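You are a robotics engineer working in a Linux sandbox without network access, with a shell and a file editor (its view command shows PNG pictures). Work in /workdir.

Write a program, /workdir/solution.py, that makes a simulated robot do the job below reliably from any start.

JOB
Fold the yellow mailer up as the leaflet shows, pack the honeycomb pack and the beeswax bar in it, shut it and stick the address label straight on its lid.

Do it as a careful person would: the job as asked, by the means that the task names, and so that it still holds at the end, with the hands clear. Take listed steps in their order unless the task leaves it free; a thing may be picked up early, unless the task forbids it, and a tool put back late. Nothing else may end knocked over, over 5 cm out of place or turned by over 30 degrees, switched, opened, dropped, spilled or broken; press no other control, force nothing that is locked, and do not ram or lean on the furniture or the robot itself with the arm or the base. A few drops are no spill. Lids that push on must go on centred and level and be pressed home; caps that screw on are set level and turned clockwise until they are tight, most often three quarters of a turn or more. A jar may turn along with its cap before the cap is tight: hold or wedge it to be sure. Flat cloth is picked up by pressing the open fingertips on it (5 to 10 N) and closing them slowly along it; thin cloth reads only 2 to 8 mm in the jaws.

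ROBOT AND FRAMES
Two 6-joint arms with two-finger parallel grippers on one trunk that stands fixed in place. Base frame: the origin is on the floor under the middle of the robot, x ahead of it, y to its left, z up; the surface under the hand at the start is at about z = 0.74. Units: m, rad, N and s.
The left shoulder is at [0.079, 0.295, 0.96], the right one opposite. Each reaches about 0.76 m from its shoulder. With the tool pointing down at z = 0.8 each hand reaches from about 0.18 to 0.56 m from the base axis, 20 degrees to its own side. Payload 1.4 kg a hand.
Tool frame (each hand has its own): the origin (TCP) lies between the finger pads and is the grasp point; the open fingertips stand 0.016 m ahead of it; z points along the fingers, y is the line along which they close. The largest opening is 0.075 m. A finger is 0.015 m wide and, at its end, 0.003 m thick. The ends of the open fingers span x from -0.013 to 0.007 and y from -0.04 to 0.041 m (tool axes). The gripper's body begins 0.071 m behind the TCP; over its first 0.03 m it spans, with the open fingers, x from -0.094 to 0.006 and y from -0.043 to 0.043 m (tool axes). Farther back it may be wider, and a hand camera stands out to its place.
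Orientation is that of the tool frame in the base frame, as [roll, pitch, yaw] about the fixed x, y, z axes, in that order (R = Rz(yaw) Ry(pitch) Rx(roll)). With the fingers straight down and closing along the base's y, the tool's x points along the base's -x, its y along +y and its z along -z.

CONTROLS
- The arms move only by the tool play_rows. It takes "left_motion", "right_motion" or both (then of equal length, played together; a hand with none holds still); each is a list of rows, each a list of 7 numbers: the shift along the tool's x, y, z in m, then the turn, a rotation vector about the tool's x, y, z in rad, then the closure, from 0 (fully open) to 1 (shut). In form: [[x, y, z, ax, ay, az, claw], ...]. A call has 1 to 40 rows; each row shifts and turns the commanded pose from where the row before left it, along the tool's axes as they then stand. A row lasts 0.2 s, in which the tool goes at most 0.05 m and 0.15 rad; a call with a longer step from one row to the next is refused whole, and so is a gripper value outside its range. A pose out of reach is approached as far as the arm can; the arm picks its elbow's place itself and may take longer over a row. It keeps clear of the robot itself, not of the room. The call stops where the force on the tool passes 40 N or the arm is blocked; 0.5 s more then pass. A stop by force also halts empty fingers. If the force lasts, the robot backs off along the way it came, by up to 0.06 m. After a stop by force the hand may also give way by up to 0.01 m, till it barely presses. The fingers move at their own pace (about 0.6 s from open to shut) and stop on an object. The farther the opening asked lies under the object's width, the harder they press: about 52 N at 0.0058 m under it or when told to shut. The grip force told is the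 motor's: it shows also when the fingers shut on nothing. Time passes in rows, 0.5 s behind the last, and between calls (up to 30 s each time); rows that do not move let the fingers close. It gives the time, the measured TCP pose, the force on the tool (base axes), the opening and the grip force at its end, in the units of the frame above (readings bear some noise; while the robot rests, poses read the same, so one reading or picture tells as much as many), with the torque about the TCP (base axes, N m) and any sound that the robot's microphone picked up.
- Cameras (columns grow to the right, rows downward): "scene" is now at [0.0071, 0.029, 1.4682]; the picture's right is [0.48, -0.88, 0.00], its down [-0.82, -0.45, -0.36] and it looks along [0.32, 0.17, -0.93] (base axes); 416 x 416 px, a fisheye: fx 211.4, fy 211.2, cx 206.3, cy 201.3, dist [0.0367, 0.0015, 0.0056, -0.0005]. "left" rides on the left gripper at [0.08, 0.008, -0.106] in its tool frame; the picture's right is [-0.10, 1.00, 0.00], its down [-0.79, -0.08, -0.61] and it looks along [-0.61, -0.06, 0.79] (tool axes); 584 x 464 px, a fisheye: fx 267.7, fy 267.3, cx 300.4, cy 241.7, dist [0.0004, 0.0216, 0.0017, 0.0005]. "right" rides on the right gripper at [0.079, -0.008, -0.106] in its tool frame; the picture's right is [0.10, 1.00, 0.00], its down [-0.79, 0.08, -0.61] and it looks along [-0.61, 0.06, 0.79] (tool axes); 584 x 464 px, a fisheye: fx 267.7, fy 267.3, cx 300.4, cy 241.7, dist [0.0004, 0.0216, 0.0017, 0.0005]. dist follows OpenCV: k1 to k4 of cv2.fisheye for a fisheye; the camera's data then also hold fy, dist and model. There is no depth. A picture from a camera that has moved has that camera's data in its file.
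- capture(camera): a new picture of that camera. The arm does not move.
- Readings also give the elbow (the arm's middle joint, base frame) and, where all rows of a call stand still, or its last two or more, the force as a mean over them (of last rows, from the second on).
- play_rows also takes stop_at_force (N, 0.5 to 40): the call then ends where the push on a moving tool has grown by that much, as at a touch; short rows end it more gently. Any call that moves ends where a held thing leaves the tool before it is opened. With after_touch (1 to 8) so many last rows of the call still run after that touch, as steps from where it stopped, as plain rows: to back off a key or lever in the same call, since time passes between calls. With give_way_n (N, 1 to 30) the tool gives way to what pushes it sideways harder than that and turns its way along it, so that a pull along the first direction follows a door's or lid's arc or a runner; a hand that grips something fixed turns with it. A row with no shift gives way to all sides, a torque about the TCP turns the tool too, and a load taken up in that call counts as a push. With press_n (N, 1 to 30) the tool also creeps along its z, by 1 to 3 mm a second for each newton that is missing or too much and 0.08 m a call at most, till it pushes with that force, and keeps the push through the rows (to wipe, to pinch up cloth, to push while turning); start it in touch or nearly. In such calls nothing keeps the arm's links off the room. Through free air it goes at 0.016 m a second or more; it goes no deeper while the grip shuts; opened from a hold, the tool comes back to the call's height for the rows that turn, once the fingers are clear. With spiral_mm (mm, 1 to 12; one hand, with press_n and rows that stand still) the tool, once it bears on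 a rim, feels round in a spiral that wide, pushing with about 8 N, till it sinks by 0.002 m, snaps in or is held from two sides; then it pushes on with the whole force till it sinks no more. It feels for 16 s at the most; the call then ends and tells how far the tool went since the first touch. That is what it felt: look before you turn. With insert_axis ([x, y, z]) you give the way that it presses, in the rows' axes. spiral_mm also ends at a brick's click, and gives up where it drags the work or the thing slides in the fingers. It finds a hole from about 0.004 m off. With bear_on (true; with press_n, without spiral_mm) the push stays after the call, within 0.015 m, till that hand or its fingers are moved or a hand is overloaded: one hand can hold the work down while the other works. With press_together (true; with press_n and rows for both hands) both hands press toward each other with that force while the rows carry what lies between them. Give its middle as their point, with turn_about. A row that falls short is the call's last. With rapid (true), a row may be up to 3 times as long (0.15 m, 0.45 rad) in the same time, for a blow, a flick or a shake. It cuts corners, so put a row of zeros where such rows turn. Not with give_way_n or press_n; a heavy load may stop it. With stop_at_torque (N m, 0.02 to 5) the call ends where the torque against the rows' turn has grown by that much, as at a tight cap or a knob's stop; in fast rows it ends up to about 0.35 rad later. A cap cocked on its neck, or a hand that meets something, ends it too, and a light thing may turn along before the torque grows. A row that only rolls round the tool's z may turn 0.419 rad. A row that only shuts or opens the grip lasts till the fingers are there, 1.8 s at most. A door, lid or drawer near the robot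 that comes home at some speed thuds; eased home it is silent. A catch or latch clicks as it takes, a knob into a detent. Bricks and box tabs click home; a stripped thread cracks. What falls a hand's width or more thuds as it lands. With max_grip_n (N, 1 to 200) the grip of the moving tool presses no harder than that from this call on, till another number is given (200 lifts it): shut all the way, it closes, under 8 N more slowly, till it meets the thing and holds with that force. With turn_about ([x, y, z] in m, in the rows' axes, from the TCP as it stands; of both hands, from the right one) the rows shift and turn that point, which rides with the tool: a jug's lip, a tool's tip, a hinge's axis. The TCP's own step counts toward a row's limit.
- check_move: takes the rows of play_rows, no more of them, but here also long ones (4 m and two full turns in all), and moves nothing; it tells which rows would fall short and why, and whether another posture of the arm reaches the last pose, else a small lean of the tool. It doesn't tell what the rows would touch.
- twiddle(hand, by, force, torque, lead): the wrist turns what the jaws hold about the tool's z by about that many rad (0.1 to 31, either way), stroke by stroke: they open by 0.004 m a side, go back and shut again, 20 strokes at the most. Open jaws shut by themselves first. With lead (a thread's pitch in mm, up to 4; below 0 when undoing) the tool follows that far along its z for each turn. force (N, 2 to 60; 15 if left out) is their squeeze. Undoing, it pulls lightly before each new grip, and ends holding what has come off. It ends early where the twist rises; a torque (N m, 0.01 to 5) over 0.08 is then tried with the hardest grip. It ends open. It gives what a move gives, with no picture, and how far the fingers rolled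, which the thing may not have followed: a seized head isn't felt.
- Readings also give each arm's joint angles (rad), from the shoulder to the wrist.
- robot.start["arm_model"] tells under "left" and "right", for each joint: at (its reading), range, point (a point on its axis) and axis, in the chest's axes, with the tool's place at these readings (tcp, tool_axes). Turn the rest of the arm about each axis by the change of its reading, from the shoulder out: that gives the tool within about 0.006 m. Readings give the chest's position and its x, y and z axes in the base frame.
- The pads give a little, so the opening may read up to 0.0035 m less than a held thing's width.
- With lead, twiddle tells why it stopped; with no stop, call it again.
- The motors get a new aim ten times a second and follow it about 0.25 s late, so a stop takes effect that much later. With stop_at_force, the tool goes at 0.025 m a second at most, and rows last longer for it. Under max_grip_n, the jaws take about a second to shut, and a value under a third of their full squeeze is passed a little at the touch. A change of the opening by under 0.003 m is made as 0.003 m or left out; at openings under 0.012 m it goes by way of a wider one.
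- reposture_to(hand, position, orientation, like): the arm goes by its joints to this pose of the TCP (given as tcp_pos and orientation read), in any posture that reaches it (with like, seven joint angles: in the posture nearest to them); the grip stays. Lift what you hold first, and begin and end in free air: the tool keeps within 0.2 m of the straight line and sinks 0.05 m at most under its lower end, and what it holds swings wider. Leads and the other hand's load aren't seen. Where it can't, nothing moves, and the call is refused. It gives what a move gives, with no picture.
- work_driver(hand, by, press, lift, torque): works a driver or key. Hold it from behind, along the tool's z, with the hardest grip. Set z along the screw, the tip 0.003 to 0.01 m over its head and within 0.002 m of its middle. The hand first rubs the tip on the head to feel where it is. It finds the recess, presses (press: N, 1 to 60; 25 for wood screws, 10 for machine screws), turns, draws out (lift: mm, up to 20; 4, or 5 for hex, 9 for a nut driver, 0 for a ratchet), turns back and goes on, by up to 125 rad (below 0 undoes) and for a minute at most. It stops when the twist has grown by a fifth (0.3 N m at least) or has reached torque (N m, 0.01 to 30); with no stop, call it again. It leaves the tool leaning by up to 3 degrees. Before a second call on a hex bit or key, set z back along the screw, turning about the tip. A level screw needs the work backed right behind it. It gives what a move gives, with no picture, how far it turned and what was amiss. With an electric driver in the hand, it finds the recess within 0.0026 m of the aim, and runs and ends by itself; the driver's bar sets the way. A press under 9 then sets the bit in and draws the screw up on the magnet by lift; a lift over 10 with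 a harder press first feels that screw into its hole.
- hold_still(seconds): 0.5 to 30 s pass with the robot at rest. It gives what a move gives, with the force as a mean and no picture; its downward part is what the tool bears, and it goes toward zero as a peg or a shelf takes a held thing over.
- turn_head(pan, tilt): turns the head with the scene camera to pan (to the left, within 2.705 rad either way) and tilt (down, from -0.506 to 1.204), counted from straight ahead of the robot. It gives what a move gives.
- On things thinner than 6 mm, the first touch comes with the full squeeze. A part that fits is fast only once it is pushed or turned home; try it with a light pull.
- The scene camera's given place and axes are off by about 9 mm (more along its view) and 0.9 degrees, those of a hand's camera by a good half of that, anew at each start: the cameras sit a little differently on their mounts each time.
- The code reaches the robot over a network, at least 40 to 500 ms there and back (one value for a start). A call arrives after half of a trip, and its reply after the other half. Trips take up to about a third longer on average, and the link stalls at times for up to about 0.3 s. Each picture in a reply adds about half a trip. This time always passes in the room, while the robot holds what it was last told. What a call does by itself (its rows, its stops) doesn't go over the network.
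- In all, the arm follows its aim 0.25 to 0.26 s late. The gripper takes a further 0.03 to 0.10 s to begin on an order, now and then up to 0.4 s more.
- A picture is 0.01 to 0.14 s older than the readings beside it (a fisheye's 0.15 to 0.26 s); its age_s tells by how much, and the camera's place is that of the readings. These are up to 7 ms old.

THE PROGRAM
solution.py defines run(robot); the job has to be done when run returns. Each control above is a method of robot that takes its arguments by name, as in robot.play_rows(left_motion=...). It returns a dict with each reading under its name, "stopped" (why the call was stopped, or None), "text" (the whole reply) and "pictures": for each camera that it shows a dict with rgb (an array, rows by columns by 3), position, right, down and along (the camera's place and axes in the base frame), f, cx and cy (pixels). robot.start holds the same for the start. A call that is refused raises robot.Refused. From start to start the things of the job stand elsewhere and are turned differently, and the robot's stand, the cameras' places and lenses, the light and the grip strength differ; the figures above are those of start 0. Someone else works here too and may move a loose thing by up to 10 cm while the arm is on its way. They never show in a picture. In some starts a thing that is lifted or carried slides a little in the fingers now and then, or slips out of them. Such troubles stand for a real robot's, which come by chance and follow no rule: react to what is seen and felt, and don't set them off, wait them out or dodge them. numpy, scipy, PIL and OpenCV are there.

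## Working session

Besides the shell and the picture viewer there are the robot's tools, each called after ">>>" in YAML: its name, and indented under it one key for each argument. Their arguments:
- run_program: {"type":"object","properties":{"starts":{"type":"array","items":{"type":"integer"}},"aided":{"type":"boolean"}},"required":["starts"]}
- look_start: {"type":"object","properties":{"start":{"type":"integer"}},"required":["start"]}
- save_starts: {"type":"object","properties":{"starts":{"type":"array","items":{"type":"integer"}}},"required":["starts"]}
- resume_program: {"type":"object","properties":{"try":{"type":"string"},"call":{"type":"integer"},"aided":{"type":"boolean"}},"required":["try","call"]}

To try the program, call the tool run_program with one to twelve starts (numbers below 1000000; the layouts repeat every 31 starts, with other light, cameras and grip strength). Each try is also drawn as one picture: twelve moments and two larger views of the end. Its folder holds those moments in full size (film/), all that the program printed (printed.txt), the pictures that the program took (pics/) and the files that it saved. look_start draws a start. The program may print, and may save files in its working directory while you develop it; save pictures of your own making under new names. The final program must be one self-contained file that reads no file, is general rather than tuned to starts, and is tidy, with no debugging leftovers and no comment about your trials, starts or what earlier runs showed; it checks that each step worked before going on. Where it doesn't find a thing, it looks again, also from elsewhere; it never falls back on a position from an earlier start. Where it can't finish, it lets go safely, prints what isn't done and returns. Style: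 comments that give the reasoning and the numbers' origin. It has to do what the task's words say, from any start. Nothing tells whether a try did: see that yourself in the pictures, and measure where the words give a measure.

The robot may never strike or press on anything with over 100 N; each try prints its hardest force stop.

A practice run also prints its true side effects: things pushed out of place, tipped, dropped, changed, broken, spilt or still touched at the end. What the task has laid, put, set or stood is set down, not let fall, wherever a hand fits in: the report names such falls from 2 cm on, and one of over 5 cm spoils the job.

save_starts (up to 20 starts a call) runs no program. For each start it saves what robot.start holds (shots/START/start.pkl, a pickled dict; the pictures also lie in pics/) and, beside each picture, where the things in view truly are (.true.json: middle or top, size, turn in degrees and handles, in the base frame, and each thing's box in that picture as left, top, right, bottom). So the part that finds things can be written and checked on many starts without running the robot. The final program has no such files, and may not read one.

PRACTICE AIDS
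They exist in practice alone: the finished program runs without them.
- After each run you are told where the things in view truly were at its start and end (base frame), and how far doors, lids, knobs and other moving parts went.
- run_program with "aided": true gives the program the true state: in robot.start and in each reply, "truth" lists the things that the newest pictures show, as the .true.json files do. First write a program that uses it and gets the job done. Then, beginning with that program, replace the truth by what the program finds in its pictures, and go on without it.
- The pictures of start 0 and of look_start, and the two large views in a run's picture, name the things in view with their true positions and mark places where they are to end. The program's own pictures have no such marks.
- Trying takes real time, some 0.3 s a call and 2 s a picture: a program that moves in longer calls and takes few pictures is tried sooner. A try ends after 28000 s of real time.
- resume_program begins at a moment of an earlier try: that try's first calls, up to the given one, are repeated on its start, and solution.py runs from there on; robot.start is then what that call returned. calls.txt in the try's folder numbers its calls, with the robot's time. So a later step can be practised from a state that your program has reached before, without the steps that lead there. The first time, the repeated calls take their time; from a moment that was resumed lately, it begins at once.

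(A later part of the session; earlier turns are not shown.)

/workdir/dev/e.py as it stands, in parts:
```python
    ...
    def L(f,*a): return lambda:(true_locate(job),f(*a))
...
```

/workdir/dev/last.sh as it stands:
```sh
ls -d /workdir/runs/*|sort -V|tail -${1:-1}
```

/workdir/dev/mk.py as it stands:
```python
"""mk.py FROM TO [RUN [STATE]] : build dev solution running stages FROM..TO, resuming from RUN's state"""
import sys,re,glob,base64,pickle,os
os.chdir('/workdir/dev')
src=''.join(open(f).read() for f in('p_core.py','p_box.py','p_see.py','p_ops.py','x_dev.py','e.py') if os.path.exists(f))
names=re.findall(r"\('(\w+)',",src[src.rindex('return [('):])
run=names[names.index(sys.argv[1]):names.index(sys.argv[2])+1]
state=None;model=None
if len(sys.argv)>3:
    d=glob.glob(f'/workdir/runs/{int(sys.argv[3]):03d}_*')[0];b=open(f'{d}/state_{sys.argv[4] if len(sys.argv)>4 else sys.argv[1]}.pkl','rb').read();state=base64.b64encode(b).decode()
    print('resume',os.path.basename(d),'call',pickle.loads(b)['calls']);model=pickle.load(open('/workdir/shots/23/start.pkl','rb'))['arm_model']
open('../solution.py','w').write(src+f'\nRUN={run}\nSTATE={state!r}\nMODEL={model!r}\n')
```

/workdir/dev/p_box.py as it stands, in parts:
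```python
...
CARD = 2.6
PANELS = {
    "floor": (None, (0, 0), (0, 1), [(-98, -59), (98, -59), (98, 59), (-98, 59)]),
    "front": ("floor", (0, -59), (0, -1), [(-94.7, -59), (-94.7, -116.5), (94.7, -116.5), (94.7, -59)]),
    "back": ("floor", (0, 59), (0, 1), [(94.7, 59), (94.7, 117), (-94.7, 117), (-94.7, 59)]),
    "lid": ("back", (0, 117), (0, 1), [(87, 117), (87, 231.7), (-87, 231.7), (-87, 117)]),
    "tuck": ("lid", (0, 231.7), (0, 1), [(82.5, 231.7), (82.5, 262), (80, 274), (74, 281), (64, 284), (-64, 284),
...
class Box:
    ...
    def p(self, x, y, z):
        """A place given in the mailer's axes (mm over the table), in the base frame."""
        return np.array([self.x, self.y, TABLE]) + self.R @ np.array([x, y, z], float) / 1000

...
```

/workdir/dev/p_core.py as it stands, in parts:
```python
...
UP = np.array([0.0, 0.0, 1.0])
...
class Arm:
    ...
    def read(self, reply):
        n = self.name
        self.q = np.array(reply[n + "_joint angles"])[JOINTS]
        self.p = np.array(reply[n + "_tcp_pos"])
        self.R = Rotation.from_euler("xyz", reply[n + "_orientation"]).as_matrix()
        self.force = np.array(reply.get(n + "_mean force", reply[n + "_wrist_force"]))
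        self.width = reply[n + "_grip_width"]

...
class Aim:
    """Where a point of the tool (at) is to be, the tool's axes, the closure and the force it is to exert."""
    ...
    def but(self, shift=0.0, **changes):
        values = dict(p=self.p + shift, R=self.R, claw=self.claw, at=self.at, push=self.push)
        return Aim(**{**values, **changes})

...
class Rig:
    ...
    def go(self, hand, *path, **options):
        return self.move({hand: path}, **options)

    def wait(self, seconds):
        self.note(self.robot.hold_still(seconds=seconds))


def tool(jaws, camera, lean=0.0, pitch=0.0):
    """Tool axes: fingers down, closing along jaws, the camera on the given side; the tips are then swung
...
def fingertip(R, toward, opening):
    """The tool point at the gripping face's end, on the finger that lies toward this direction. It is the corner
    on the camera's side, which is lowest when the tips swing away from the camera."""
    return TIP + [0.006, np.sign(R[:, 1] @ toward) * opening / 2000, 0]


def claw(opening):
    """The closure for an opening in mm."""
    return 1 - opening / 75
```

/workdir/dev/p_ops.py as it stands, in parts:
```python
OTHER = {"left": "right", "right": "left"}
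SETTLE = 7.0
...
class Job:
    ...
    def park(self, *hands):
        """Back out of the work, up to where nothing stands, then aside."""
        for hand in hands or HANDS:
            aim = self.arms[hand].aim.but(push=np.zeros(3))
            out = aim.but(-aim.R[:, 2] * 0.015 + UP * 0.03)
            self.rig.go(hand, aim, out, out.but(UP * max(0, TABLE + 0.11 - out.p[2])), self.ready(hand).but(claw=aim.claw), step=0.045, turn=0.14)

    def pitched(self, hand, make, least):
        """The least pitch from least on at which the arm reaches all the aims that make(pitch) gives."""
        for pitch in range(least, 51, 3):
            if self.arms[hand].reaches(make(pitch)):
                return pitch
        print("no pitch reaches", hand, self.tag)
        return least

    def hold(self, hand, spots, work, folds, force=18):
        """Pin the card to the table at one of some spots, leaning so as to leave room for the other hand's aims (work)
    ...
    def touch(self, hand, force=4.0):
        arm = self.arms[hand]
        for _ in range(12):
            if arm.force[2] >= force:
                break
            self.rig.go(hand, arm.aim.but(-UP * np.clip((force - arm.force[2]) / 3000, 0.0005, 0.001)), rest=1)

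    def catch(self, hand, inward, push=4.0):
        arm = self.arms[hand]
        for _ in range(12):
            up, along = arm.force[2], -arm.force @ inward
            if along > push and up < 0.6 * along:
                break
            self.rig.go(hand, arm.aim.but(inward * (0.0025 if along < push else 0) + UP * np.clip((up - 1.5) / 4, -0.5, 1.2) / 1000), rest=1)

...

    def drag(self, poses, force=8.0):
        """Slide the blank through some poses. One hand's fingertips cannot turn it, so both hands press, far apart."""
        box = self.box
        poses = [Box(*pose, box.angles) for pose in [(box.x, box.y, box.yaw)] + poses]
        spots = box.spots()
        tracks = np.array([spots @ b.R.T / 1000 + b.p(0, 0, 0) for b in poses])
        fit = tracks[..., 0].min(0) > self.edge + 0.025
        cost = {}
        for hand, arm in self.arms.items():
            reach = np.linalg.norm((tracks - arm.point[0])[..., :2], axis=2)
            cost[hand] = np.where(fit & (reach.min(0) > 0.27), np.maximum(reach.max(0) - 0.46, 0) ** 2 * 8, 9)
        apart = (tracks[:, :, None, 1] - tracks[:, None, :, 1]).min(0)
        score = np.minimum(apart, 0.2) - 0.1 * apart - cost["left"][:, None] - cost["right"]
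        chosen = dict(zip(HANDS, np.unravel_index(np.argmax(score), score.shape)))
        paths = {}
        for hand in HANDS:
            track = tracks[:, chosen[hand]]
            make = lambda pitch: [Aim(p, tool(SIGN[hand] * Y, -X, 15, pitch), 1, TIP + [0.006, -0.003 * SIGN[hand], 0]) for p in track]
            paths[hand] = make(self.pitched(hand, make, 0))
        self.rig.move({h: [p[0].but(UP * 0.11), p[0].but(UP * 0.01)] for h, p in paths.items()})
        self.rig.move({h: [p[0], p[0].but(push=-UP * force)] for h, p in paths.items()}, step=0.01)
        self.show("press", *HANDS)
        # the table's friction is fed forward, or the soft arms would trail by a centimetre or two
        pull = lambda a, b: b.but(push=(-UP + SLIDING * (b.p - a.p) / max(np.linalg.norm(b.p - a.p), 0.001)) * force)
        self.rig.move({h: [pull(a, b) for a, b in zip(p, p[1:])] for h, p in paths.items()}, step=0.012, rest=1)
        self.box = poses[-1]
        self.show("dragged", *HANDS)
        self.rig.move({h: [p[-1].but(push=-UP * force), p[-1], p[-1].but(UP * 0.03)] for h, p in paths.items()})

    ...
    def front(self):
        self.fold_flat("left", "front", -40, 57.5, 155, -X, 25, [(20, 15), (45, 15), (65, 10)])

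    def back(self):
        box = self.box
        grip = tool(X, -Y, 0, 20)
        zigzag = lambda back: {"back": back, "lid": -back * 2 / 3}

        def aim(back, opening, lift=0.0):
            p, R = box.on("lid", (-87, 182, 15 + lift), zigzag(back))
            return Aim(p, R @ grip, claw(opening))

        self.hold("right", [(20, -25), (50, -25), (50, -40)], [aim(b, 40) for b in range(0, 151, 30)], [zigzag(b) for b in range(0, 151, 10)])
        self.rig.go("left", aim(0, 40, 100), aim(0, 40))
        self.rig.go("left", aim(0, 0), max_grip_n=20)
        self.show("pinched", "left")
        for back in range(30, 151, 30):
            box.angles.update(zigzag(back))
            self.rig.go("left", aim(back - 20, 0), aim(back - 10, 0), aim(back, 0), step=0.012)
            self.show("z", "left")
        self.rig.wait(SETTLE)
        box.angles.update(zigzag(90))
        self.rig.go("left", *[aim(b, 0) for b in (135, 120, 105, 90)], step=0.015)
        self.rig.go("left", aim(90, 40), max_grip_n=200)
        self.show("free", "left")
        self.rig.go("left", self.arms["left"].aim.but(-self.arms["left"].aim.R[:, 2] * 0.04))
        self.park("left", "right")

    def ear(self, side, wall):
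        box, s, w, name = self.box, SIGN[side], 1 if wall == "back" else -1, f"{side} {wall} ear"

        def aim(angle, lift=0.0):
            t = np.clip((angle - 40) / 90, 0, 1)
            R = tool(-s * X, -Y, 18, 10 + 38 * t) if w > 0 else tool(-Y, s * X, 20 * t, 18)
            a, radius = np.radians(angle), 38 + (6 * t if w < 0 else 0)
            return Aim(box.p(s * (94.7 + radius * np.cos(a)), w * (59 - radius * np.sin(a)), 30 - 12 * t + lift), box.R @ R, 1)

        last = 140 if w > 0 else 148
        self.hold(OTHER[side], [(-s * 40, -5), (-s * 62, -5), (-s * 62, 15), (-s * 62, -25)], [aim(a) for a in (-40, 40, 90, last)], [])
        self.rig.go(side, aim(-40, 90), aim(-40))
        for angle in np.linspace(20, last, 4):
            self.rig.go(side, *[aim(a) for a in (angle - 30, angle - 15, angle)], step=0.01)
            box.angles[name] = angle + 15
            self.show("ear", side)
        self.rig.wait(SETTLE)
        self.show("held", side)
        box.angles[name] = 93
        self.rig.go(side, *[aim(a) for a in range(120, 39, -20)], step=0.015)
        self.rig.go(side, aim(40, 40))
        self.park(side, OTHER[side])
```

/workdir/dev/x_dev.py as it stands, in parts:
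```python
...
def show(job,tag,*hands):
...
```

```bash
cd /workdir/dev; cat x_dev.py; cat e.py; cat dry.py; cat view.py
```

```text
import pickle, os, base64
np.set_printoptions(precision=1, suppress=True, linewidth=170)
_log=open('log.txt','w')
def print(*a):
    _log.write(' '.join(str(x) for x in a)+'\n'); _log.flush()
CAL23= {'left': [-0.00859, -0.00335, 0.0029, -0.00616, -0.035, -0.03432, 0.01141, -0.00484, 0.00382, -0.00326, -0.00169, -0.0, -0.01266, -0.0008, 0.00595, 0.0024, -0.00246, 0.00248], 'right': [0.00056, 0.00233, 0.00771, 0.01328, -0.00236, -0.02443, -0.01015, -0.00852, 0.00025, 0.00671, 0.00073, 0.00116, -0.00323, -0.00493, -0.00214, 0.00082, -0.00023, -0.00127]}
def pname(n):
    n=n[14:]
    return {'front wall':'front','back wall':'back','tuck flap':'tuck'}.get(n) or n.replace('lid wing','wing').replace('wall top','top').replace(' wall','')
def short(n): return n if ' ' not in n else n[0].upper()+''.join(w[0] for w in n.split()[1:])
class Dev:
    true=None; shown={}; rec=[]; calls=0; job=None; extra=''
def read_truth(reply):
    T=reply.get('truth')
    if not T: return
    if Dev.true is None: Dev.true=Box(0,0,0)
    B=Dev.true; P=[];Q=[]
    for t in T:
        if t['name']=='yellow mailer': B.x,B.y=t['centre'][:2]; B.yaw=t['yaw']; B.tilt=t['tilt']; P.append((0,0)); Q.append(t['centre'][:2])
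        elif 'now' in t: B.angles[pname(t['name'])]=t['now']
    fr=B.frames()
    for t in T:
        if 'now' in t:
            n=pname(t['name']); R,o=fr[n]; a=PANELS[n][1]
            if n in('front','back','lid','tuck') or n.split()[1] in('outer','top','inner'): P.append((R@[*a,0]+o)[:2]/1000); Q.append(t['pivot'][:2])
    if len(P)>=4:
        P=np.array(P)@[1,1j];Q=np.array(Q)@[1,1j]; r=np.sum((Q-Q.mean())*np.conj(P-P.mean())); r/=abs(r); o=Q.mean()-r*P.mean()
        B.x,B.y,B.yaw=o.real,o.imag,np.degrees(np.angle(r))
def snap(job,q,w):
    b=Dev.true or job.box
    if b: Dev.rec.append(dict(q=q,w=w,box=(b.x,b.y,b.yaw,dict(b.angles)),tag=job.tag))
class Spy:
    def __init__(s,r): s.r=r; s.start=r.start; s.Refused=r.Refused
    def __getattr__(s,n):
        def f(**k):
            o=getattr(s.r,n)(**k); Dev.calls+=1; read_truth(o)
            for l in o['text'].split('\n'):
                if any(w in l for w in('sound','heard','click','thud','slip','left the')): print('  >>',l[:200])
            if Dev.job and n!='capture':
                for q,w in o.get('trace',[({h:np.array(o[h+'_joint angles'])[JOINTS] for h in HANDS},{h:o[h+'_grip_width'] for h in HANDS})]): snap(Dev.job,q,w)
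            return o
        return f
def show(job,tag,*hands):
    B=Dev.true
    if B is None: return
    o=[f'{len(Dev.rec)-1} {tag}']; M=job.box
    for h in hands:
        a=job.arms[h]; o.append(f"{h[0]}:{M.local(a.where())} lag{M.R.T@(a.where()-a.aim.p)*1000} F{M.R.T@a.force}")
    d=M.local(B.p(0,0,0)); dy=(B.yaw-M.yaw+180)%360-180
    if np.hypot(*d[:2])>1.5 or abs(dy)>0.7: o.append(f'M({d[0]:.0f},{d[1]:.0f},{dy:.0f})')
    if getattr(B,'tilt',0): o.append(f'tilt{B.tilt}')
    for n,v in B.angles.items():
        if abs(v-Dev.shown.get(n,0))>=1.5: o.append(f'{short(n)}={v:.0f}'); Dev.shown[n]=v
    print(*o)
Job.show=show
def true_locate(job):
    job.rig.robot.capture(camera='scene')
    if Dev.true:
        if job.box: job.show('located')
        job.box=Box(Dev.true.x,Dev.true.y,Dev.true.yaw,Dev.true.angles)
def save_state(job,name):
    st=dict(calls=Dev.calls,true=Dev.true and vars(Dev.true),box=job.box and vars(job.box),shown=Dev.shown,
            more={k:v for k,v in vars(job).items() if k not in('rig','arms','box','eyes')},eyes={k:v for k,v in vars(job.eyes).items() if k not in('rig','job')} if hasattr(job,'eyes') else None,
            arms={h:{k:(vars(v) if k=='aim' else v) for k,v in vars(a).items()} for h,a in job.arms.items()})
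    pickle.dump(st,open(f'state_{name}.pkl','wb'))
def mk(cls,d):
    o=cls.__new__(cls); vars(o).update(d); return o
def run(robot):
    t0=time.time(); robot=Spy(robot); st=STATE and pickle.loads(base64.b64decode(STATE))
    if st and 'arm_model' not in robot.start: robot.start['arm_model']=MODEL; robot.start.setdefault('chest position',[0,0,0.96])
    job=Job(robot); Dev.job=job
    if st:
        Dev.calls=st['calls']; Dev.true=st['true'] and mk(Box,st['true']); job.box=st['box'] and mk(Box,st['box']); Dev.shown=st['shown']; vars(job).update(st['more'])
        if st.get('eyes'): vars(job.eyes).update(st['eyes'])
        for h,d in st['arms'].items(): vars(job.arms[h]).update(d); job.arms[h].aim=mk(Aim,d['aim'])
        if getattr(robot.r,'dry',0): robot.r.load(job); Dev.true=None
    try:
        for name,f in stages(job):
            if name not in RUN: continue
            save_state(job,name); job.tag=name; print('==',name,job.rig.reply['time'],Dev.calls,round(time.time()-t0)); f()
        save_state(job,'end')
    finally:
        pickle.dump(dict(rec=Dev.rec,err={h:a.err for h,a in job.arms.items()}),open('rec.pkl','wb'))
def stages(job):
    def init():
        for h in HANDS: job.arms[h].err=np.array(CAL23[h]); job.rig.anchor(h)
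        job.rig.robot.turn_head(pan=0,tilt=1.2)
        job.box=Box(0.359,-0.012,-89.3)
        job.rig.move({h:[job.ready(h)] for h in HANDS})
    def L(f,*a): return lambda:(true_locate(job),f(*a))
    def turn(x,y,yaw):
        while True:
            b=job.box; m0=b.p(0,40,0); m1=Box(x,y,yaw).p(0,40,0); P=[]; n=np.ceil(abs(yaw-b.yaw)/50+1e-6)
            for t in np.linspace(0,1/n,7)[1:]:
                a=b.yaw+(yaw-b.yaw)*t; c=m0+(m1-m0)*t-rz(a)@[0,0.04,0]; P.append((c[0],c[1],a))
            job.drag(P); true_locate(job)
            if n==1: break
        job.rig.move({h:[job.arms[h].aim.but(UP*0.08),job.ready(h)] for h in HANDS})
    return [('init',init),('p1',L(turn,0.38,-0.02,-15)),('tuck',L(job.tuck)),('p2',L(turn,0.37,0,-90)),
      ('lw',L(job.wing,'left')),('rw',L(job.wing,'right')),('back',L(job.back)),('lbe',L(job.ear,'left','back')),('rbe',L(job.ear,'right','back')),
      ('front',L(job.front)),('lfe',L(job.ear,'left','front')),('rfe',L(job.ear,'right','front')),('look',L(lambda:0))]
"""kinematic stand-in for the robot: checks reach, row limits and clearances"""
import sys,os,pickle,importlib.util,numpy as np
from scipy.spatial.transform import Rotation as Rot
os.makedirs('/tmp/dry',exist_ok=True);os.chdir('/tmp/dry')
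def loadsol(path='/workdir/solution.py'):
    sp=importlib.util.spec_from_file_location('sol',path);m=importlib.util.module_from_spec(sp);sp.loader.exec_module(m);return m
class Fake:
    dry=1
    class Refused(Exception): pass
    def __init__(s,S,start):
        s.S=S;s.start=start;s.r=dict(start,text='');s.t=0;s.n=0
        s.a={h:S.Arm(h,start) for h in('left','right')};s.w={h:0.075 for h in s.a};s.real={h:a.q for h,a in s.a.items()}
        row=S.Arm.row;s.plan={h:[] for h in s.a}
        def spy(a,aim):
            o=row(a,aim);s.plan[a.name].append((o,a.q_goal,aim));return o
        S.Arm.row=spy
    def load(s,job):
        for h,a in job.arms.items(): s.a[h].cmd=a.cmd;s.real[h]=s.a[h].q=a.q_goal
    def play_rows(s,left_motion=None,right_motion=None,**k):
        s.n+=1;M={h:r for h,r in(('left',left_motion),('right',right_motion)) if r};n=len(left_motion or right_motion);assert n<=40;tr=[]
        for i in range(n):
            for h,rows in M.items():
                r=np.array(rows[i]);assert np.linalg.norm(r[:3])<=0.05 and np.linalg.norm(r[3:6])<=0.15 and 0<=r[6]<=1,r
                a=s.a[h];p,R=a.cmd;p=p+R@r[:3];R=R@s.S.rot(r[3:6]);a.cmd=(p,R);s.w[h]=0.075*(1-r[6])
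                for o,q,aim in s.plan[h]:
                    if o is rows[i]: s.real[h]=q;a.last=aim
            tr.append((dict(s.real),dict(s.w)))
        for h in M:
            a=s.a[h];q=list(s.real[h]);p,R=a.chain(s.real[h])[:2];q.insert(2,0);z=a.last.p[2]
            s.r.update({h+'_tcp_pos':list(p),h+'_orientation':list(Rot.from_matrix(R).as_euler('xyz')),h+'_joint angles':q,h+'_grip_width':s.w[h],h+'_wrist_force':list(np.array([0,0,max(0,(0.7425-z)*3000)])-a.last.push)})
            s.plan[h]=s.plan[h][-200:]
        s.t+=0.2*n+0.8;s.r.update(stopped=None,time=s.t);return dict(s.r,trace=tr[::-2][::-1])
    def reposture_to(s,**k): return dict(s.r)
    def hold_still(s,seconds): s.t+=seconds;return dict(s.r)
    def turn_head(s,**k): return dict(s.r)
    def capture(s,camera): return dict(s.r)
if __name__=='__main__':
    S=loadsol();f=Fake(S,pickle.load(open(f'/workdir/shots/{sys.argv[1]}/start.pkl','rb')))
    S.Job.catch=lambda j,h,d,*a:j.rig.go(h,j.arms[h].aim.but(d*0.004+S.UP*0.001))
    S.run(f);print('time',round(f.t),'calls',f.n)
    os.system('grep "reach" log.txt | head -12; python3 /workdir/dev/view.py /tmp/dry')
"""offline: clearance check and drawing of recorded states (list of dict(q={h:q},w={h:w},box=(x,y,yaw,angles),tag))"""
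import sys,pickle,numpy as np,cv2
from scipy.spatial import cKDTree,ConvexHull
G={}
exec(open('/workdir/dev/p_core.py').read()+open('/workdir/dev/p_box.py').read(),G)
def bx(x,y,z): return np.array([[a,b,c] for a in x for b in y for c in z],float)
def cyl(a,b,r):
    a=np.array(a,float);b=np.array(b,float);d=(b-a)/np.linalg.norm(b-a);u=np.cross(d,[.3,.5,.8]);u/=np.linalg.norm(u);v=np.cross(d,u)
    c=np.array([r*(np.cos(t)*u+np.sin(t)*v) for t in np.arange(8)*np.pi/4]);return np.r_[a+c,b+c]
F1=np.array([[6,0,16],[6,3,16],[-6,0,16],[-6,3,16],[6,0,-55],[6,22,-55],[-60,0,-35],[-60,24,-35],[-60,0,-55],[-60,28,-55]],float)
F2=np.array([[6,0,-55],[6,22,-55],[-60,0,-35],[-60,24,-35],[-100,0,-45],[-100,28,-45],[-100,0,-71],[-100,28,-71],[6,0,-71],[6,22,-71]],float)
def cloud(V,d):
    H=ConvexHull(V);o=[]
    for s in H.simplices:
        a,b,c=V[s];n=int(max(np.linalg.norm(b-a),np.linalg.norm(c-a),np.linalg.norm(c-b))/d)+1
        o+=[a+(b-a)*i/n+(c-a)*j/n for i in range(n+1) for j in range(n+1-i)]
    o=np.array(o);return o[np.unique(np.round(o/(d*.7)),axis=0,return_index=True)[1]]
FIX=lambda s:[bx((-94,6),(-43,43),(-101,-71)),cyl((-44,0,-101),(-44,0,-200),33),cyl((-10,0,-100),(80,8*s,-122),9),bx((68,98),(8*s-15,8*s+15),(-136,-104))]
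FC=np.r_[cloud(F1,4),F1,cloud(F2,7)];XC={s:np.vstack([cloud(V,8) for V in FIX(s)]) for s in(1,-1)}
def hand(arm,q,w,cl=False):
    p,R,ax,pt=arm.true_chain(q);s=1 if arm.name=='left' else -1;T=lambda V:p*1000+V@R.T;pt=pt*1000
    fg=lambda V:[T((V+[0,w*500,0])*[1,k,1]) for k in(1,-1)]
    links=[cyl(pt[3]-ax[3]*38,pt[3]+ax[3]*38,33),cyl(pt[4]-ax[4]*70,pt[4]+ax[4]*20,30),cyl(pt[3],pt[2]+(pt[3]-pt[2])*.05+[0,0,40],30),cyl(pt[1],pt[2],32)]
    if cl:
        L=[a+(b-a)*t for V in links[:3] for a,b in zip(V[:8],V[8:]) for t in np.linspace(0,1,10)]
        return np.vstack(fg(FC)+[T(XC[s]),L])
    return fg(F1)+fg(F2)+[T(V) for V in FIX(s)]+links
def panels(box):
    fr=box.frames();o={}
    for n,(_,_,_,P) in G['PANELS'].items():
        R,t=fr[n];o[n]=(box.R@R,box.p(*t)*1000,np.array(P,float))
    return o
def clear(arms,st):
    C={h:hand(arms[h],st['q'][h],st['w'][h],True) for h in arms};o={}
    o['hh']=cKDTree(C['left']).query(C['right'],distance_upper_bound=60)[0].min()
    box=G['Box'](*st['box'])
    for h,c in C.items():
        p,R=arms[h].true_chain(st['q'][h])[:2];far=((c-p*1000)@R)[:,2]<-8;k=h[0]
        o[k+'.table']=c[far,2].min()-740
        o[k+'.plat']=np.linalg.norm(np.maximum(np.abs(c-[0,0,880])-[140,400,20],0),axis=1).min()
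        for n,(Rp,t,P) in panels(box).items():
            u=(c-t)@Rp;m=np.abs(u[:,2])<12
            if not m.any() or abs(Rp[2,2])>.999 and t[2]<743: continue
            u=u[m];E=np.roll(P,-1,0)-P;N=np.c_[E[:,1],-E[:,0]]/np.linalg.norm(E,axis=1)[:,None]
            d=np.maximum(((u[:,None,:2]-P)*N).sum(2).max(1),0);o[k+'.'+n]=np.hypot(d,np.maximum(np.abs(u[:,2])-1.3,0)).min()
        for n,(x,y,yaw,sx,sy,sz) in st.get('obs',{}).items():
            u=(c-[x*1000,y*1000,740])@G['rz'](yaw);o[k+'.'+n]=np.linalg.norm(np.maximum(np.abs(u)-[sx/2,sy/2,sz],0),axis=1).min()
    return o
def draw(arms,st,az,el,size=(380,330),sc=0.85,at=(0,20,70)):
    box=G['Box'](*st['box']);c=box.p(*at)*1000;a,e=np.radians([az,el])
    v=np.array([np.cos(a)*np.cos(e),np.sin(a)*np.cos(e),-np.sin(e)]);r=np.array([np.sin(a),-np.cos(a),0]);u=np.cross(r,v)
    W,Hh=size;im=np.full((Hh,W,3),(150,120,90),np.uint8);Z=np.full((Hh,W),1e9)
    def tri(T,col):
        P=np.c_[W/2+(T-c)@r*sc,Hh/2-(T-c)@u*sc];z=(T-c)@v;n=np.cross(T[1]-T[0],T[2]-T[0]);n/=np.linalg.norm(n)+1e-9
        x0,y0=np.maximum(P.min(0).astype(int),0);x1,y1=np.minimum(P.max(0).astype(int)+2,(W,Hh))
        if x1<=x0 or y1<=y0: return
        m=np.zeros((y1-y0,x1-x0),np.uint8);cv2.fillConvexPoly(m,np.round((P-[x0,y0])*16).astype(np.int32),1,shift=4)
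        k=np.linalg.lstsq(np.c_[P,np.ones(3)],z,rcond=None)[0];Y,X=np.mgrid[y0:y1,x0:x1];zz=np.clip(k[0]*X+k[1]*Y+k[2],z.min(),z.max())
        m=(m>0)&(zz<Z[y0:y1,x0:x1]);Z[y0:y1,x0:x1][m]=zz[m];im[y0:y1,x0:x1][m]=np.array(col)*(.5+.5*abs(n@[.35,.45,.82]))
    def hull(V,col):
        for s in ConvexHull(V).simplices: tri(V[s],col)
    for i,(n,(Rp,t,P)) in enumerate(panels(box).items()):
        hull(np.vstack([np.c_[P,np.full(len(P),z)] for z in(-1.3,1.3)])@Rp.T+t,(40+37*i%90,190+23*i%60,250))
    for h in arms:
        for V in hand(arms[h],st['q'][h],st['w'][h])[:-2]: hull(V,(110,110,230) if h=='left' else(130,220,130))
    cv2.putText(im,st.get('tag',''),(3,14),0,0.45,(255,255,255));return im
def getarms(err=None,start=23):
    s=pickle.load(open(f'/workdir/shots/{start}/start.pkl','rb'));A={h:G['Arm'](h,s) for h in('left','right')}
    for h in err or {}: A[h].err=np.array(err[h])
    return A
def sheet(arms,sts,views=((20,25),),cols=4,path='/workdir/v.png',**k):
    ims=[draw(arms,s,*v,**k) for s in sts for v in views];ims+=[ims[0]*0]*(-len(ims)%cols)
    cv2.imwrite(path,np.vstack([np.hstack(ims[i:i+cols]) for i in range(0,len(ims),cols)]))
def report(arms,R,lim=8):
    tags={}
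    for i,s in enumerate(R):
        T=tags.setdefault(s['tag'],{})
        for k,v in clear(arms,s).items():
            if v<(25 if k=='hh' or 'plat' in k else lim) and v<T.get(k,(1e9,))[0]: T[k]=(v,i)
    for t,T in tags.items(): print(t,':',', '.join(f'{k} {v:.0f}@{i}' for k,(v,i) in T.items()))
if __name__=='__main__':
    D=pickle.load(open(sys.argv[1]+'/rec.pkl','rb'));R=D['rec'];A=getarms(D['err'])
    if len(sys.argv)==2: report(A,R)
    else:
        views=eval(sys.argv[2]);sel=[]
        for a in sys.argv[3:]:
            if a.lstrip('-').isdigit(): sel.append(dict(R[int(a)],tag=a+' '+R[int(a)]['tag']))
            else: sel+=[dict(s,tag=f"{i} {s['tag']}") for i,s in enumerate(R) if s['tag'].startswith(a)]
        sheet(A,sel[::max(1,-(-len(sel)*len(views)//12))],views)
```

>>> run_program:
  starts: [23]
  aided: true

```text
start 23: the program ran to its end; ended at 223 s after 102 calls; force stops 0; side effects: none; picture: runs/021_start23/film.png
truly, at the start (base frame, m): yellow mailer middle [0.359, -0.012, 0.741], turned -89.0 degrees; honeycomb pack middle [0.346, 0.441, 0.753], turned -119.0 degrees; yellow mailer inside top [0.363, -0.011, 0.743], turned -89.0 degrees; beeswax bar middle [0.333, 0.31, 0.75], turned 158.0 degrees; address label middle [0.385, -0.329, 0.815], turned -125.0 degrees; yellow mailer right outer wall middle [0.36, -0.139, 0.741], turned to -0.0 degrees (shut 90.0, open 0.0); yellow mailer right front ear middle [0.274, -0.133, 0.741], turned to -0.0 degrees (shut 90.0, open 0.0); yellow mailer right wall top middle [0.361, -0.171, 0.741], turned to 0.0 degrees (shut 90.0, open 0.0); yellow mailer front wall middle [0.271, -0.012, 0.741], turned to 0.0 degrees (shut 90.0, open 0.0); yellow mailer right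 inner wall middle [0.361, -0.203, 0.741], turned to 0.0 degrees (shut 90.0, open 0.0); yellow mailer right back ear middle [0.447, -0.132, 0.741], turned to 0.0 degrees (shut 90.0, open 0.0); yellow mailer back wall middle [0.447, -0.011, 0.741], turned to -0.0 degrees (shut 90.0, open 0.0); yellow mailer left inner wall middle [0.357, 0.18, 0.741], turned to 0.0 degrees (shut 90.0, open 0.0); yellow mailer left front ear middle [0.271, 0.109, 0.741], turned to -0.0 degrees (shut 90.0, open 0.0); yellow mailer left outer wall middle [0.358, 0.116, 0.741], turned to -0.0 degrees (shut 90.0, open 0.0); yellow mailer right lid wing middle [0.536, -0.118, 0.741], turned to 0.0 degrees (shut 90.0, open 0.0)
truly, at the end (base frame, m): yellow mailer middle [0.372, 0.003, 0.742], turned -80.0 degrees; honeycomb pack middle [0.346, 0.441, 0.753], turned -119.0 degrees; yellow mailer inside top [0.376, 0.003, 0.743], turned -80.0 degrees; beeswax bar middle [0.333, 0.31, 0.75], turned 158.0 degrees; address label middle [0.385, -0.329, 0.815], turned -125.0 degrees; label feeder middle [0.421, -0.353, 0.777], turned -125.0 degrees; yellow mailer left inner wall middle [0.34, 0.192, 0.742], turned to 0.3 degrees (shut 90.0, open 0.0); yellow mailer right inner wall middle [0.405, -0.186, 0.742], turned to -0.0 degrees (shut 90.0, open 0.0); yellow mailer left wall top middle [0.345, 0.16, 0.742], turned to -0.3 degrees (shut 90.0, open 0.0); yellow mailer right wall top middle [0.399, -0.155, 0.742], turned to 0.2 degrees (shut 90.0, open 0.0); yellow mailer right front ear middle [0.307, -0.131, 0.742], turned to 0.1 degrees (shut 90.0, open 0.0); yellow mailer left outer wall middle [0.351, 0.128, 0.742], turned to 0.0 degrees (shut 90.0, open 0.0); yellow mailer right outer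 wall middle [0.394, -0.123, 0.742], turned to 0.0 degrees (shut 90.0, open 0.0); yellow mailer left back ear middle [0.437, 0.137, 0.742], turned to 0.4 degrees (shut 90.0, open 0.0); yellow mailer left front ear middle [0.266, 0.107, 0.742], turned to 0.2 degrees (shut 90.0, open 0.0); yellow mailer right back ear middle [0.478, -0.102, 0.742], turned to 0.3 degrees (shut 90.0, open 0.0)
truly, parts that move: yellow mailer right outer wall turns from 90 (shut) to 0 (open) degrees: -0 at the start, -0 to 0.1 on the way, 0 at the end; yellow mailer right front ear turns from 90 (shut) to 0 (open) degrees: -0 at the start, -0 to 0.1 on the way, 0.1 at the end; yellow mailer right wall top turns from 90 (shut) to 0 (open) degrees: 0 at the start, 0 to 0.2 on the way, 0.2 at the end; yellow mailer front wall turns from 90 (shut) to 0 (open) degrees: 0 at the start, 0 to 0.1 on the way, 0.1 at the end; yellow mailer right inner wall turns from 90 (shut) to 0 (open) degrees: 0 at the start, 0 to 0 on the way, -0 at the end; yellow mailer right back ear turns from 90 (shut) to 0 (open) degrees: 0 at the start, 0 to 0.4 on the way, 0.3 at the end; yellow mailer back wall turns from 90 (shut) to 0 (open) degrees: -0 at the start, -0.1 to -0 on the way, -0 at the end; yellow mailer left inner wall turns from 90 (shut) to 0 (open) degrees: 0 at the start, 0 to 0.3 on the way, 0.3 at the end
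```

```bash
cd /workdir; cut -c1-220 $(dev/last.sh)/log.txt | head -80
```

```text
== init 0.0 0 0
== p1 5.1 4 3
3 located
5 press l:[-136.9    0.3    1.6] lag[-1.9  0.3 -1. ] F[1.1 2.3 9. ] r:[122.6   0.3   2. ] lag[ 2.6  0.3 -0.6] F[ 0.   2.  10.9]
6 dragged l:[-134.7   -0.4    1.6] lag[ 0.3 -0.4 -1. ] F[0.6 4.7 6.9] r:[121.7   1.7   1.9] lag[ 1.7  1.7 -0.7] F[ -2.1 -10.2   9.4] M(1,-2,-8)
7 located M(1,-2,-8)
9 press l:[-106.5  195.6    2.4] lag[-1.5  0.6 -0.2] F[-1.9 -0.4 11.4] r:[-28.2 -76.2   1. ] lag[ 1.8 -1.2 -1.6] F[0.6 1.7 8.9]
10 dragged l:[-99.1 196.1   1.5] lag[ 5.9  1.1 -1.1] F[ 6.4  3.3 10.2] r:[-28.9 -78.9   1.3] lag[ 1.1 -3.9 -1.3] F[-5.9 -1.9 10. ] M(-0,-9,-10)
11 located M(-1,-9,-10)
== tuck 29.4 16 33
12 located
hold 1.09 [  0.  128.    2.6] [ 0.4  0.2 -0.9] [-0.5  0.9 -0. ]
14 hold r:[ -3.  117.9  -5.7] lag[ -3.  -10.1  -8.3] F[-0.2 -0.1 22.3]
17 touch l:[-20.5 288.4   2.4] lag[-0.5  0.4  1.9] F[-0.7 -0.9  4.2]
21 catch l:[-20.  286.7   2.6] lag[ 0.   6.2 -0.2] F[4.2 5.  2. ]
22 raised l:[-21.5 274.6  27.7] lag[-1.5  3.4 -6.3] F[ 3.1  8.8 -2.7] lid=6 tuck=8
23 folded l:[-20.6 194.9   8.4] lag[-0.6  2.9  0.2] F[-1.3  1.5  1.7] M(2,-3,1) lid=0
25 free l:[-19.4 241.9  42.8] lag[0.6 0.2 0.4] F[-5.1 -1.9 -0.3] M(2,-2,1)
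== p2 69.1 33 70
28 located M(2,-1,1)
30 press l:[-122.   182.6    1.9] lag[-2.   2.6 -0.7] F[-2.6  0.1 12. ] r:[-44.1 -78.5   1.3] lag[ 0.9 -3.5 -1.3] F[ 0.8  1.  10.9]
31 dragged l:[-119.7  179.6    2.7] lag[ 0.3 -0.4  0.1] F[-5.3 -5.4 10.6] r:[-45.5 -73.1   2. ] lag[-0.5  1.9 -0.6] F[ 1.8 -3.8  5.5] M(4,5,6)
32 located M(4,5,6)
34 press l:[-181.4   16.3    1.4] lag[-1.4  1.3 -1.2] F[2.3 1.1 9.6] r:[76.9 12.6  1.4] lag[ 1.9 -2.4 -1.2] F[ 1.8  1.8 11.1]
35 dragged l:[-181.8   13.     2.2] lag[-1.8 -2.  -0.4] F[-0.7 -7.3  9.4] r:[74.8 15.5  1.4] lag[-0.2  0.5 -1.2] F[-0.4  6.  10.5] M(-2,2,10)
36 located M(-2,2,10)
== lw 92.3 45 96
37 located
hold 1.05 [ 40.  165.    2.6] [ 0.3  0.2 -0.9] [-1.   0.1 -0.2]
39 hold r:[ 44.5 159.9  -1.9] lag[ 4.5 -5.1 -4.5] F[ 0.7 -0.4 21.2]
43 touch l:[-139.5  181.2    2. ] lag[-0.  -0.8  2. ] F[-0.   1.6  4.6]
48 catch l:[-132.5  180.9    2.6] lag[-5.5 -1.1  0.5] F[-5.  -5.8  1.6]
49 raised l:[-124.6  180.2   26.4] lag[-1.  -1.8 -5.2] F[-7.1 -0.5 -0.7] Lw=28
50 folded l:[-51.3 179.9   6.5] lag[-0.2 -2.1 -1.1] F[ 4.4  5.7 -1.7] Lw=9
52 free l:[-96.7 179.9  36.9] lag[-0.6 -2.1 -1.8] F[ 3.5  7.4 -1.9]
== rw 135.1 64 135
55 located
hold 1.29 [-40.  165.    2.6] [ 0.2 -0.2 -1. ] [-0.8 -0.6  0. ]
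57 hold l:[-43.2 161.6  -1. ] lag[-3.2 -3.4 -3.6] F[-0.6  1.2 21.2]
61 touch r:[142.1 180.7   2.1] lag[ 2.6 -1.3  2.1] F[-0.4 -2.8  4.9]
69 catch r:[131.7 181.4   2.6] lag[12.2 -0.6 -0.1] F[ 4.2 -4.1  1.8]
70 raised r:[125.1 181.   25.1] lag[ 1.5 -1.  -6.5] F[ 4.4  5.2 -1.8] Rw=26
71 folded r:[ 53.1 180.6   8.5] lag[ 2.1 -1.4  0.8] F[ 2.5 -5.3  2.2] Rw=7
73 free r:[ 98.4 179.8  35.8] lag[ 2.3 -2.2 -2.9] F[-2.3  8.4 -1.9]
== back 181.1 86 191
76 located
hold 1.09 [ 20.  -25.    2.6] [ 0.4  0.4 -0.8] [-0.9  0.5 -0.2]
78 hold r:[ 25.5 -33.1  -2.8] lag[ 5.5 -8.1 -5.4] F[ 2.2 -2.7 21.7]
80 pinched l:[-87.1 181.2  17.5] lag[-0.1 -0.8  1.2] F[-0.2 -0.1  1. ]
81 z l:[-86.9 169.   54.5] lag[ 0.1 -1.6 -1.8] F[ 2.5  4.3 -0.5]
82 z l:[-87.2 142.4  85.8] lag[-0.2 -1.6 -2.1] F[ 2.8  2.5 -0.7]
83 z l:[-87.2 106.5 102.6] lag[-0.2 -1.3 -2.2] F[ 3.1  3.6 -2.1]
84 z l:[-87.8  69.8 103.5] lag[-0.8 -0.4 -1.3] F[ 2.3  1.5 -0.4]
85 z l:[-86.5  39.2  89.6] lag[ 0.5  0.2 -0.1] F[ 0.3 -0.5  1.9]
88 free l:[-88.  108.8 105.9] lag[-1.   1.   1.1] F[-2.1 -1.9  0. ]
```

View /workdir/runs/021_start23/film.png

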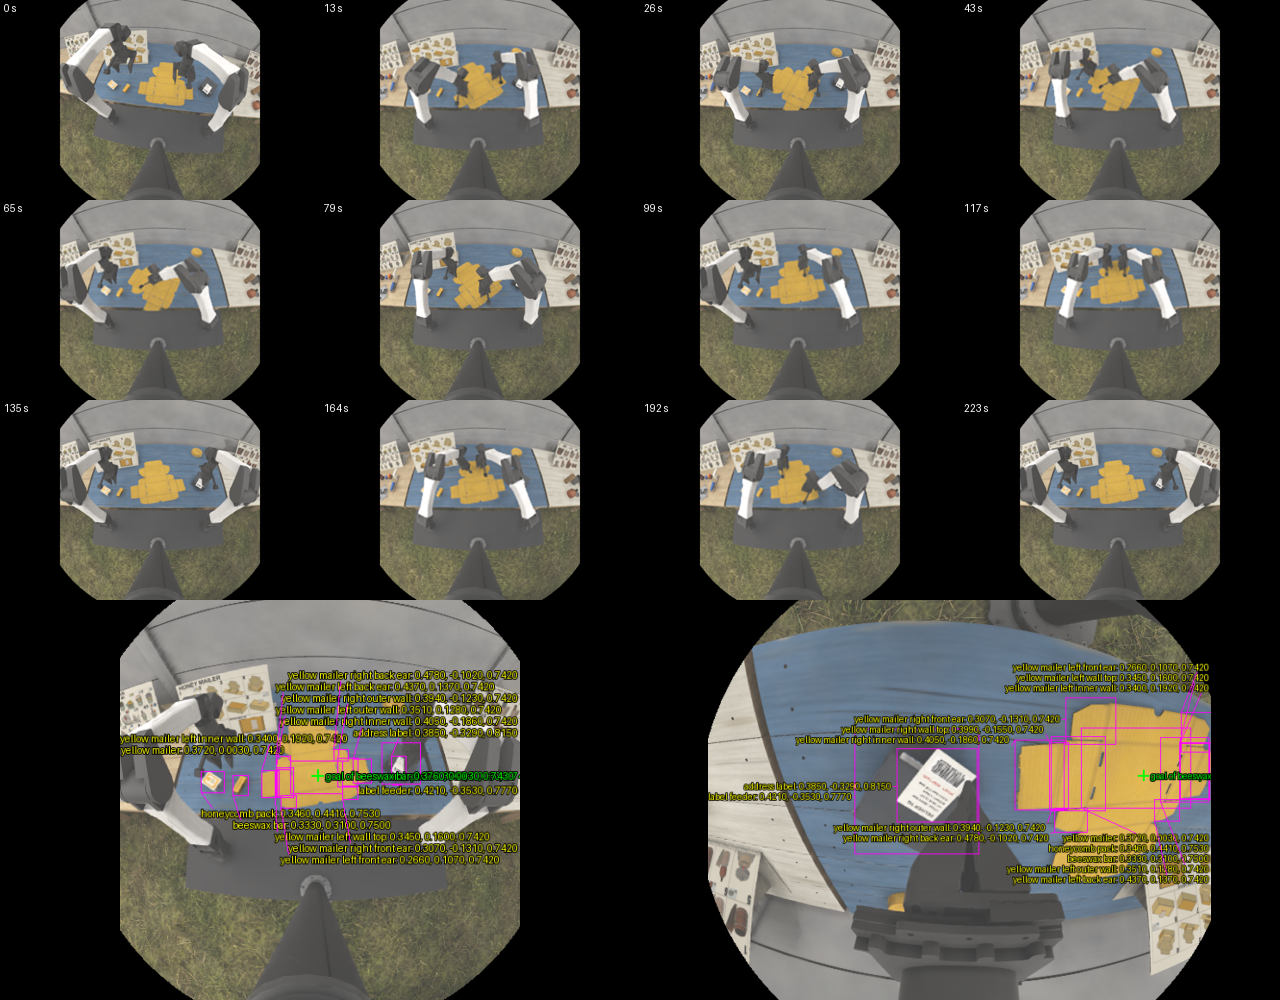

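```bash
cd /workdir/dev
python3 - <<'E'
s=open('p_ops.py').read()
a=s.index("    def catch(self"); b=s.index("    def drag(self")
s=s[:a]+'''    def crack(self, hand, arc, length, height, push=7.0):
        """A flat panel leaves no gap for a finger. Its edge is lifted by friction, which sets the crease by a few degrees."""
        arm, start = self.arms[hand], arc(0, length + 4)
        self.rig.go(hand, start.but(UP * 0.11), start.but(UP * 0.012))
        self.rig.go(hand, start, step=0.006, rest=1)
        self.touch(hand)
        self.show("touch", hand)
        level = UP * (arm.aim.p[2] - start.p[2])
        top = np.degrees(np.arcsin(height / length))
        self.rig.go(hand, *[arc(0, length - 1, push).but(level + UP * z) for z in np.arange(0, 0.0031, 0.0006)],
                    *[arc(a, length - 1, push).but(level) for a in np.linspace(0, top, 7)[1:]], rest=6)
        self.show("cracked", hand)
        self.rig.go(hand, arc(top, length + 7).but(level), arc(top / 2, length + 7).but(level))
        self.show("let", hand)
        return level

    def fold_flat(self, hand, name, station, length, angle, camera, pitch, spots):
        box, arm = self.box, self.arms[hand]
        _, at, out, _ = PANELS[name]
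        hinge = box.p(*(np.array(at) * np.abs(out) + station * np.abs(out[::-1])), CARD / 2)
        out, camera, near = box.R @ [*out, 0], box.R @ camera, length - 12

        def arc(angle, radius, push=0.0, lean=10, tilt=None):
            R = tool(-out, camera, lean, pitch if tilt is None else tilt)
            c, s = np.cos(np.radians(angle)), np.sin(np.radians(angle))
            along, normal = out * c + UP * s, out * s - UP * c
            return Aim(hinge + (along * radius + normal * CARD / 2) / 1000, R, claw(30), fingertip(R, out, 30), -along * push)

        marks = [(0, length + 7, 0, 20), (45, near, 0, 20), (90, near), (130, near), (angle, near)]
        pitch = self.pitched(hand, lambda t: [arc(*mark, tilt=t) for mark in marks], pitch)
        self.hold(OTHER[hand], spots, [arc(*mark) for mark in marks], [{name: a} for a in np.linspace(0, angle, 16)])
        level = self.crack(hand, arc, length, 26)
        self.rig.go(hand, arc(0, length + 5, 0, 20).but(level + UP * 0.002), step=0.008, rest=1)
        self.rig.go(hand, *[arc(a, length - 3 - a / 4, 3, 20).but(level + UP * 0.002) for a in range(0, 37, 6)], step=0.01)
        self.show("raised", hand)
        box.angles[name] = angle
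        self.rig.go(hand, arc(48, near - 1, 1, 20), *[arc(a, near, 0, np.clip(20 - (a - 60) / 5, 10, 20)) for a in np.linspace(60, angle, 9)], step=0.012)
        self.show("folded", hand)
        self.rig.wait(SETTLE)
        box.angles[name] = 0.6 * angle
        self.rig.go(hand, *[arc(a, near + 2) for a in np.linspace(angle - 10, 0.6 * angle - 25, 5)], step=0.02)
        self.show("free", hand)
        self.rig.go(hand, arm.aim.but(UP * 0.04))
        self.park(hand, OTHER[hand])

'''+s[b:]
s=s.replace('''self.fold_flat("left", "front", -40, 57.5, 155, -X, 25, [(20, 15), (45, 15), (65, 10)])''','''self.fold_flat("left", "front", -45, 57.5, 155, -X, 25, [(60, 30), (75, 40), (115, 30)])''')
s=s.replace('''[(20, -25), (50, -25), (50, -40)], [aim(b, 40)''','''[(50, -25), (70, -25)], [aim(b, 40)''')
s=s.replace('''[(-s * 40, -5), (-s * 62, -5), (-s * 62, 15), (-s * 62, -25)], [aim(a) for a in (-40, 40, 90, last)], [])''','''[(-s * 135, 0), (-s * 180, 0)], [aim(a) for a in (-40, 40, 90, last)], [], 10)''')
open('p_ops.py','w').write(s)
e=open('e.py').read()
e=e[:e.index("    return [('init'")]+'''    return [('init',init),('lw',L(job.wing,'left')),('front',L(job.front)),('back',L(job.back)),('lbe',L(job.ear,'left','back')),('lfe',L(job.ear,'left','front')),
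      ('rbe',L(job.ear,'right','back')),('rfe',L(job.ear,'right','front')),('look',L(lambda:0))]
'''
open('e.py','w').write(e)
d=open('dry.py').read()
d=d.replace("    S.Job.catch=lambda j,h,d,*a:j.rig.go(h,j.arms[h].aim.but(d*0.004+S.UP*0.001))\n","")
open('dry.py','w').write(d)
E
python3 mk.py init look; time python3 dry.py 23; grep hold /tmp/dry/log.txt
```

```text
init : 
lw : l.left wing 0@44
front : l.plat 11@97, l.front 0@109
back : l.left wing 0@147, l.lid 0@148
lbe : l.left back ear 0@201
lfe : l.left front ear 0@250, l.left back ear 6@263
rbe : r.right wing 0@296, r.right back ear 0@297
rfe : r.right front ear 0@340, r.right back ear 6@353
time 254 calls 85
hold 1.3 [ 40.  165.    2.6] [ 0.1  0.2 -1. ] [-0.9  0.3  0. ]
hold 1.47 [115.   30.    2.6] [ 0.  0. -1.] [-0.9  0.3  0. ]
hold 1.16 [ 50.  -25.    2.6] [-0.1  0.5 -0.9] [ 0.2 -0.9 -0.5]
hold 1.6 [135.   -0.    2.6] [ 0.  0. -1.] [-0.2  1.   0. ]
hold 1.14 [135.   -0.    2.6] [ 0.  0. -1.] [-0.2  1.   0. ]
hold 1.6 [-135.     0.     2.6] [ 0.  0. -1.] [-0.9 -0.3  0. ]
hold 1.6 [-135.     0.     2.6] [ 0.  0. -1.] [-0.9 -0.3  0. ]
real	0m15.726s
user	0m13.877s
sys	0m0.276s
```

```bash
cd /workdir/dev; sed -i "s/('lw',L(job.wing,'left')),/('lw',L(job.wing,'left')),('rw',L(job.wing,'right')),/" e.py; python3 mk.py init back
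```

```text
(no output)
```

>>> run_program:
  starts: [23]
  aided: true

```text
start 23: the program ran to its end; ended at 187 s after 71 calls; force stops 0; side effects: none; picture: runs/022_start23/film.png
truly, at the start (base frame, m): yellow mailer middle [0.359, -0.012, 0.741], turned -89.0 degrees; honeycomb pack middle [0.346, 0.441, 0.753], turned -119.0 degrees; yellow mailer inside top [0.363, -0.011, 0.743], turned -89.0 degrees; beeswax bar middle [0.333, 0.31, 0.75], turned 158.0 degrees; address label middle [0.385, -0.329, 0.815], turned -125.0 degrees; yellow mailer right outer wall middle [0.36, -0.139, 0.741], turned to -0.0 degrees (shut 90.0, open 0.0); yellow mailer right front ear middle [0.274, -0.133, 0.741], turned to -0.0 degrees (shut 90.0, open 0.0); yellow mailer right wall top middle [0.361, -0.171, 0.741], turned to 0.0 degrees (shut 90.0, open 0.0); yellow mailer front wall middle [0.271, -0.012, 0.741], turned to 0.0 degrees (shut 90.0, open 0.0); yellow mailer right inner wall middle [0.361, -0.203, 0.741], turned to 0.0 degrees (shut 90.0, open 0.0); yellow mailer right back ear middle [0.447, -0.132, 0.741], turned to 0.0 degrees (shut 90.0, open 0.0); yellow mailer back wall middle [0.447, -0.011, 0.741], turned to -0.0 degrees (shut 90.0, open 0.0); yellow mailer left inner wall middle [0.357, 0.18, 0.741], turned to 0.0 degrees (shut 90.0, open 0.0); yellow mailer left front ear middle [0.271, 0.109, 0.741], turned to -0.0 degrees (shut 90.0, open 0.0); yellow mailer left outer wall middle [0.358, 0.116, 0.741], turned to -0.0 degrees (shut 90.0, open 0.0); yellow mailer right lid wing middle [0.536, -0.118, 0.741], turned to 0.0 degrees (shut 90.0, open 0.0)
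truly, at the end (base frame, m): yellow mailer middle [0.366, -0.007, 0.741], turned -91.0 degrees; honeycomb pack middle [0.346, 0.441, 0.753], turned -119.0 degrees; yellow mailer inside top [0.37, -0.007, 0.743], turned -91.0 degrees; beeswax bar middle [0.333, 0.31, 0.75], turned 158.0 degrees; address label middle [0.385, -0.329, 0.815], turned -125.0 degrees; label feeder middle [0.421, -0.353, 0.777], turned -125.0 degrees; yellow mailer right inner wall middle [0.363, -0.198, 0.742], turned to -0.0 degrees (shut 90.0, open 0.0); yellow mailer left inner wall middle [0.37, 0.185, 0.742], turned to -0.2 degrees (shut 90.0, open 0.0); yellow mailer right wall top middle [0.363, -0.167, 0.742], turned to 0.3 degrees (shut 90.0, open 0.0); yellow mailer left wall top middle [0.369, 0.153, 0.742], turned to -0.3 degrees (shut 90.0, open 0.0); yellow mailer right outer wall middle [0.364, -0.134, 0.742], turned to 0.2 degrees (shut 90.0, open 0.0); yellow mailer right front ear middle [0.277, -0.126, 0.742], turned to 0.6 degrees (shut 90.0, open 0.0); yellow mailer left outer wall middle [0.369, 0.121, 0.742], turned to 0.2 degrees (shut 90.0, open 0.0); yellow mailer right back ear middle [0.445, -0.129, 0.758], turned to 0.6 degrees (shut 90.0, open 0.0); yellow mailer left front ear middle [0.282, 0.116, 0.742], turned to -0.0 degrees (shut 90.0, open 0.0); yellow mailer left back ear middle [0.45, 0.113, 0.758], turned to 0.1 degrees (shut 90.0, open 0.0)
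truly, parts that move: yellow mailer right outer wall turns from 90 (shut) to 0 (open) degrees: -0 at the start, -0 to 7 on the way, 0.2 at the end; yellow mailer right front ear turns from 90 (shut) to 0 (open) degrees: -0 at the start, -0 to 6.3 on the way, 0.6 at the end; yellow mailer right wall top turns from 90 (shut) to 0 (open) degrees: 0 at the start, 0 to 0.3 on the way, 0.3 at the end; yellow mailer front wall turns from 90 (shut) to 0 (open) degrees: 0 at the start, 0 to 3.2 on the way, 0.9 at the end; yellow mailer right inner wall turns from 90 (shut) to 0 (open) degrees: 0 at the start, 0 to 0 on the way, -0 at the end; yellow mailer right back ear turns from 90 (shut) to 0 (open) degrees: 0 at the start, 0 to 6.6 on the way, 0.6 at the end; yellow mailer back wall turns from 90 (shut) to 0 (open) degrees: -0 at the start, -0.1 to 76 on the way, 36.6 at the end; yellow mailer left inner wall turns from 90 (shut) to 0 (open) degrees: 0 at the start, -0.2 to 0 on the way, -0.2 at the end
```

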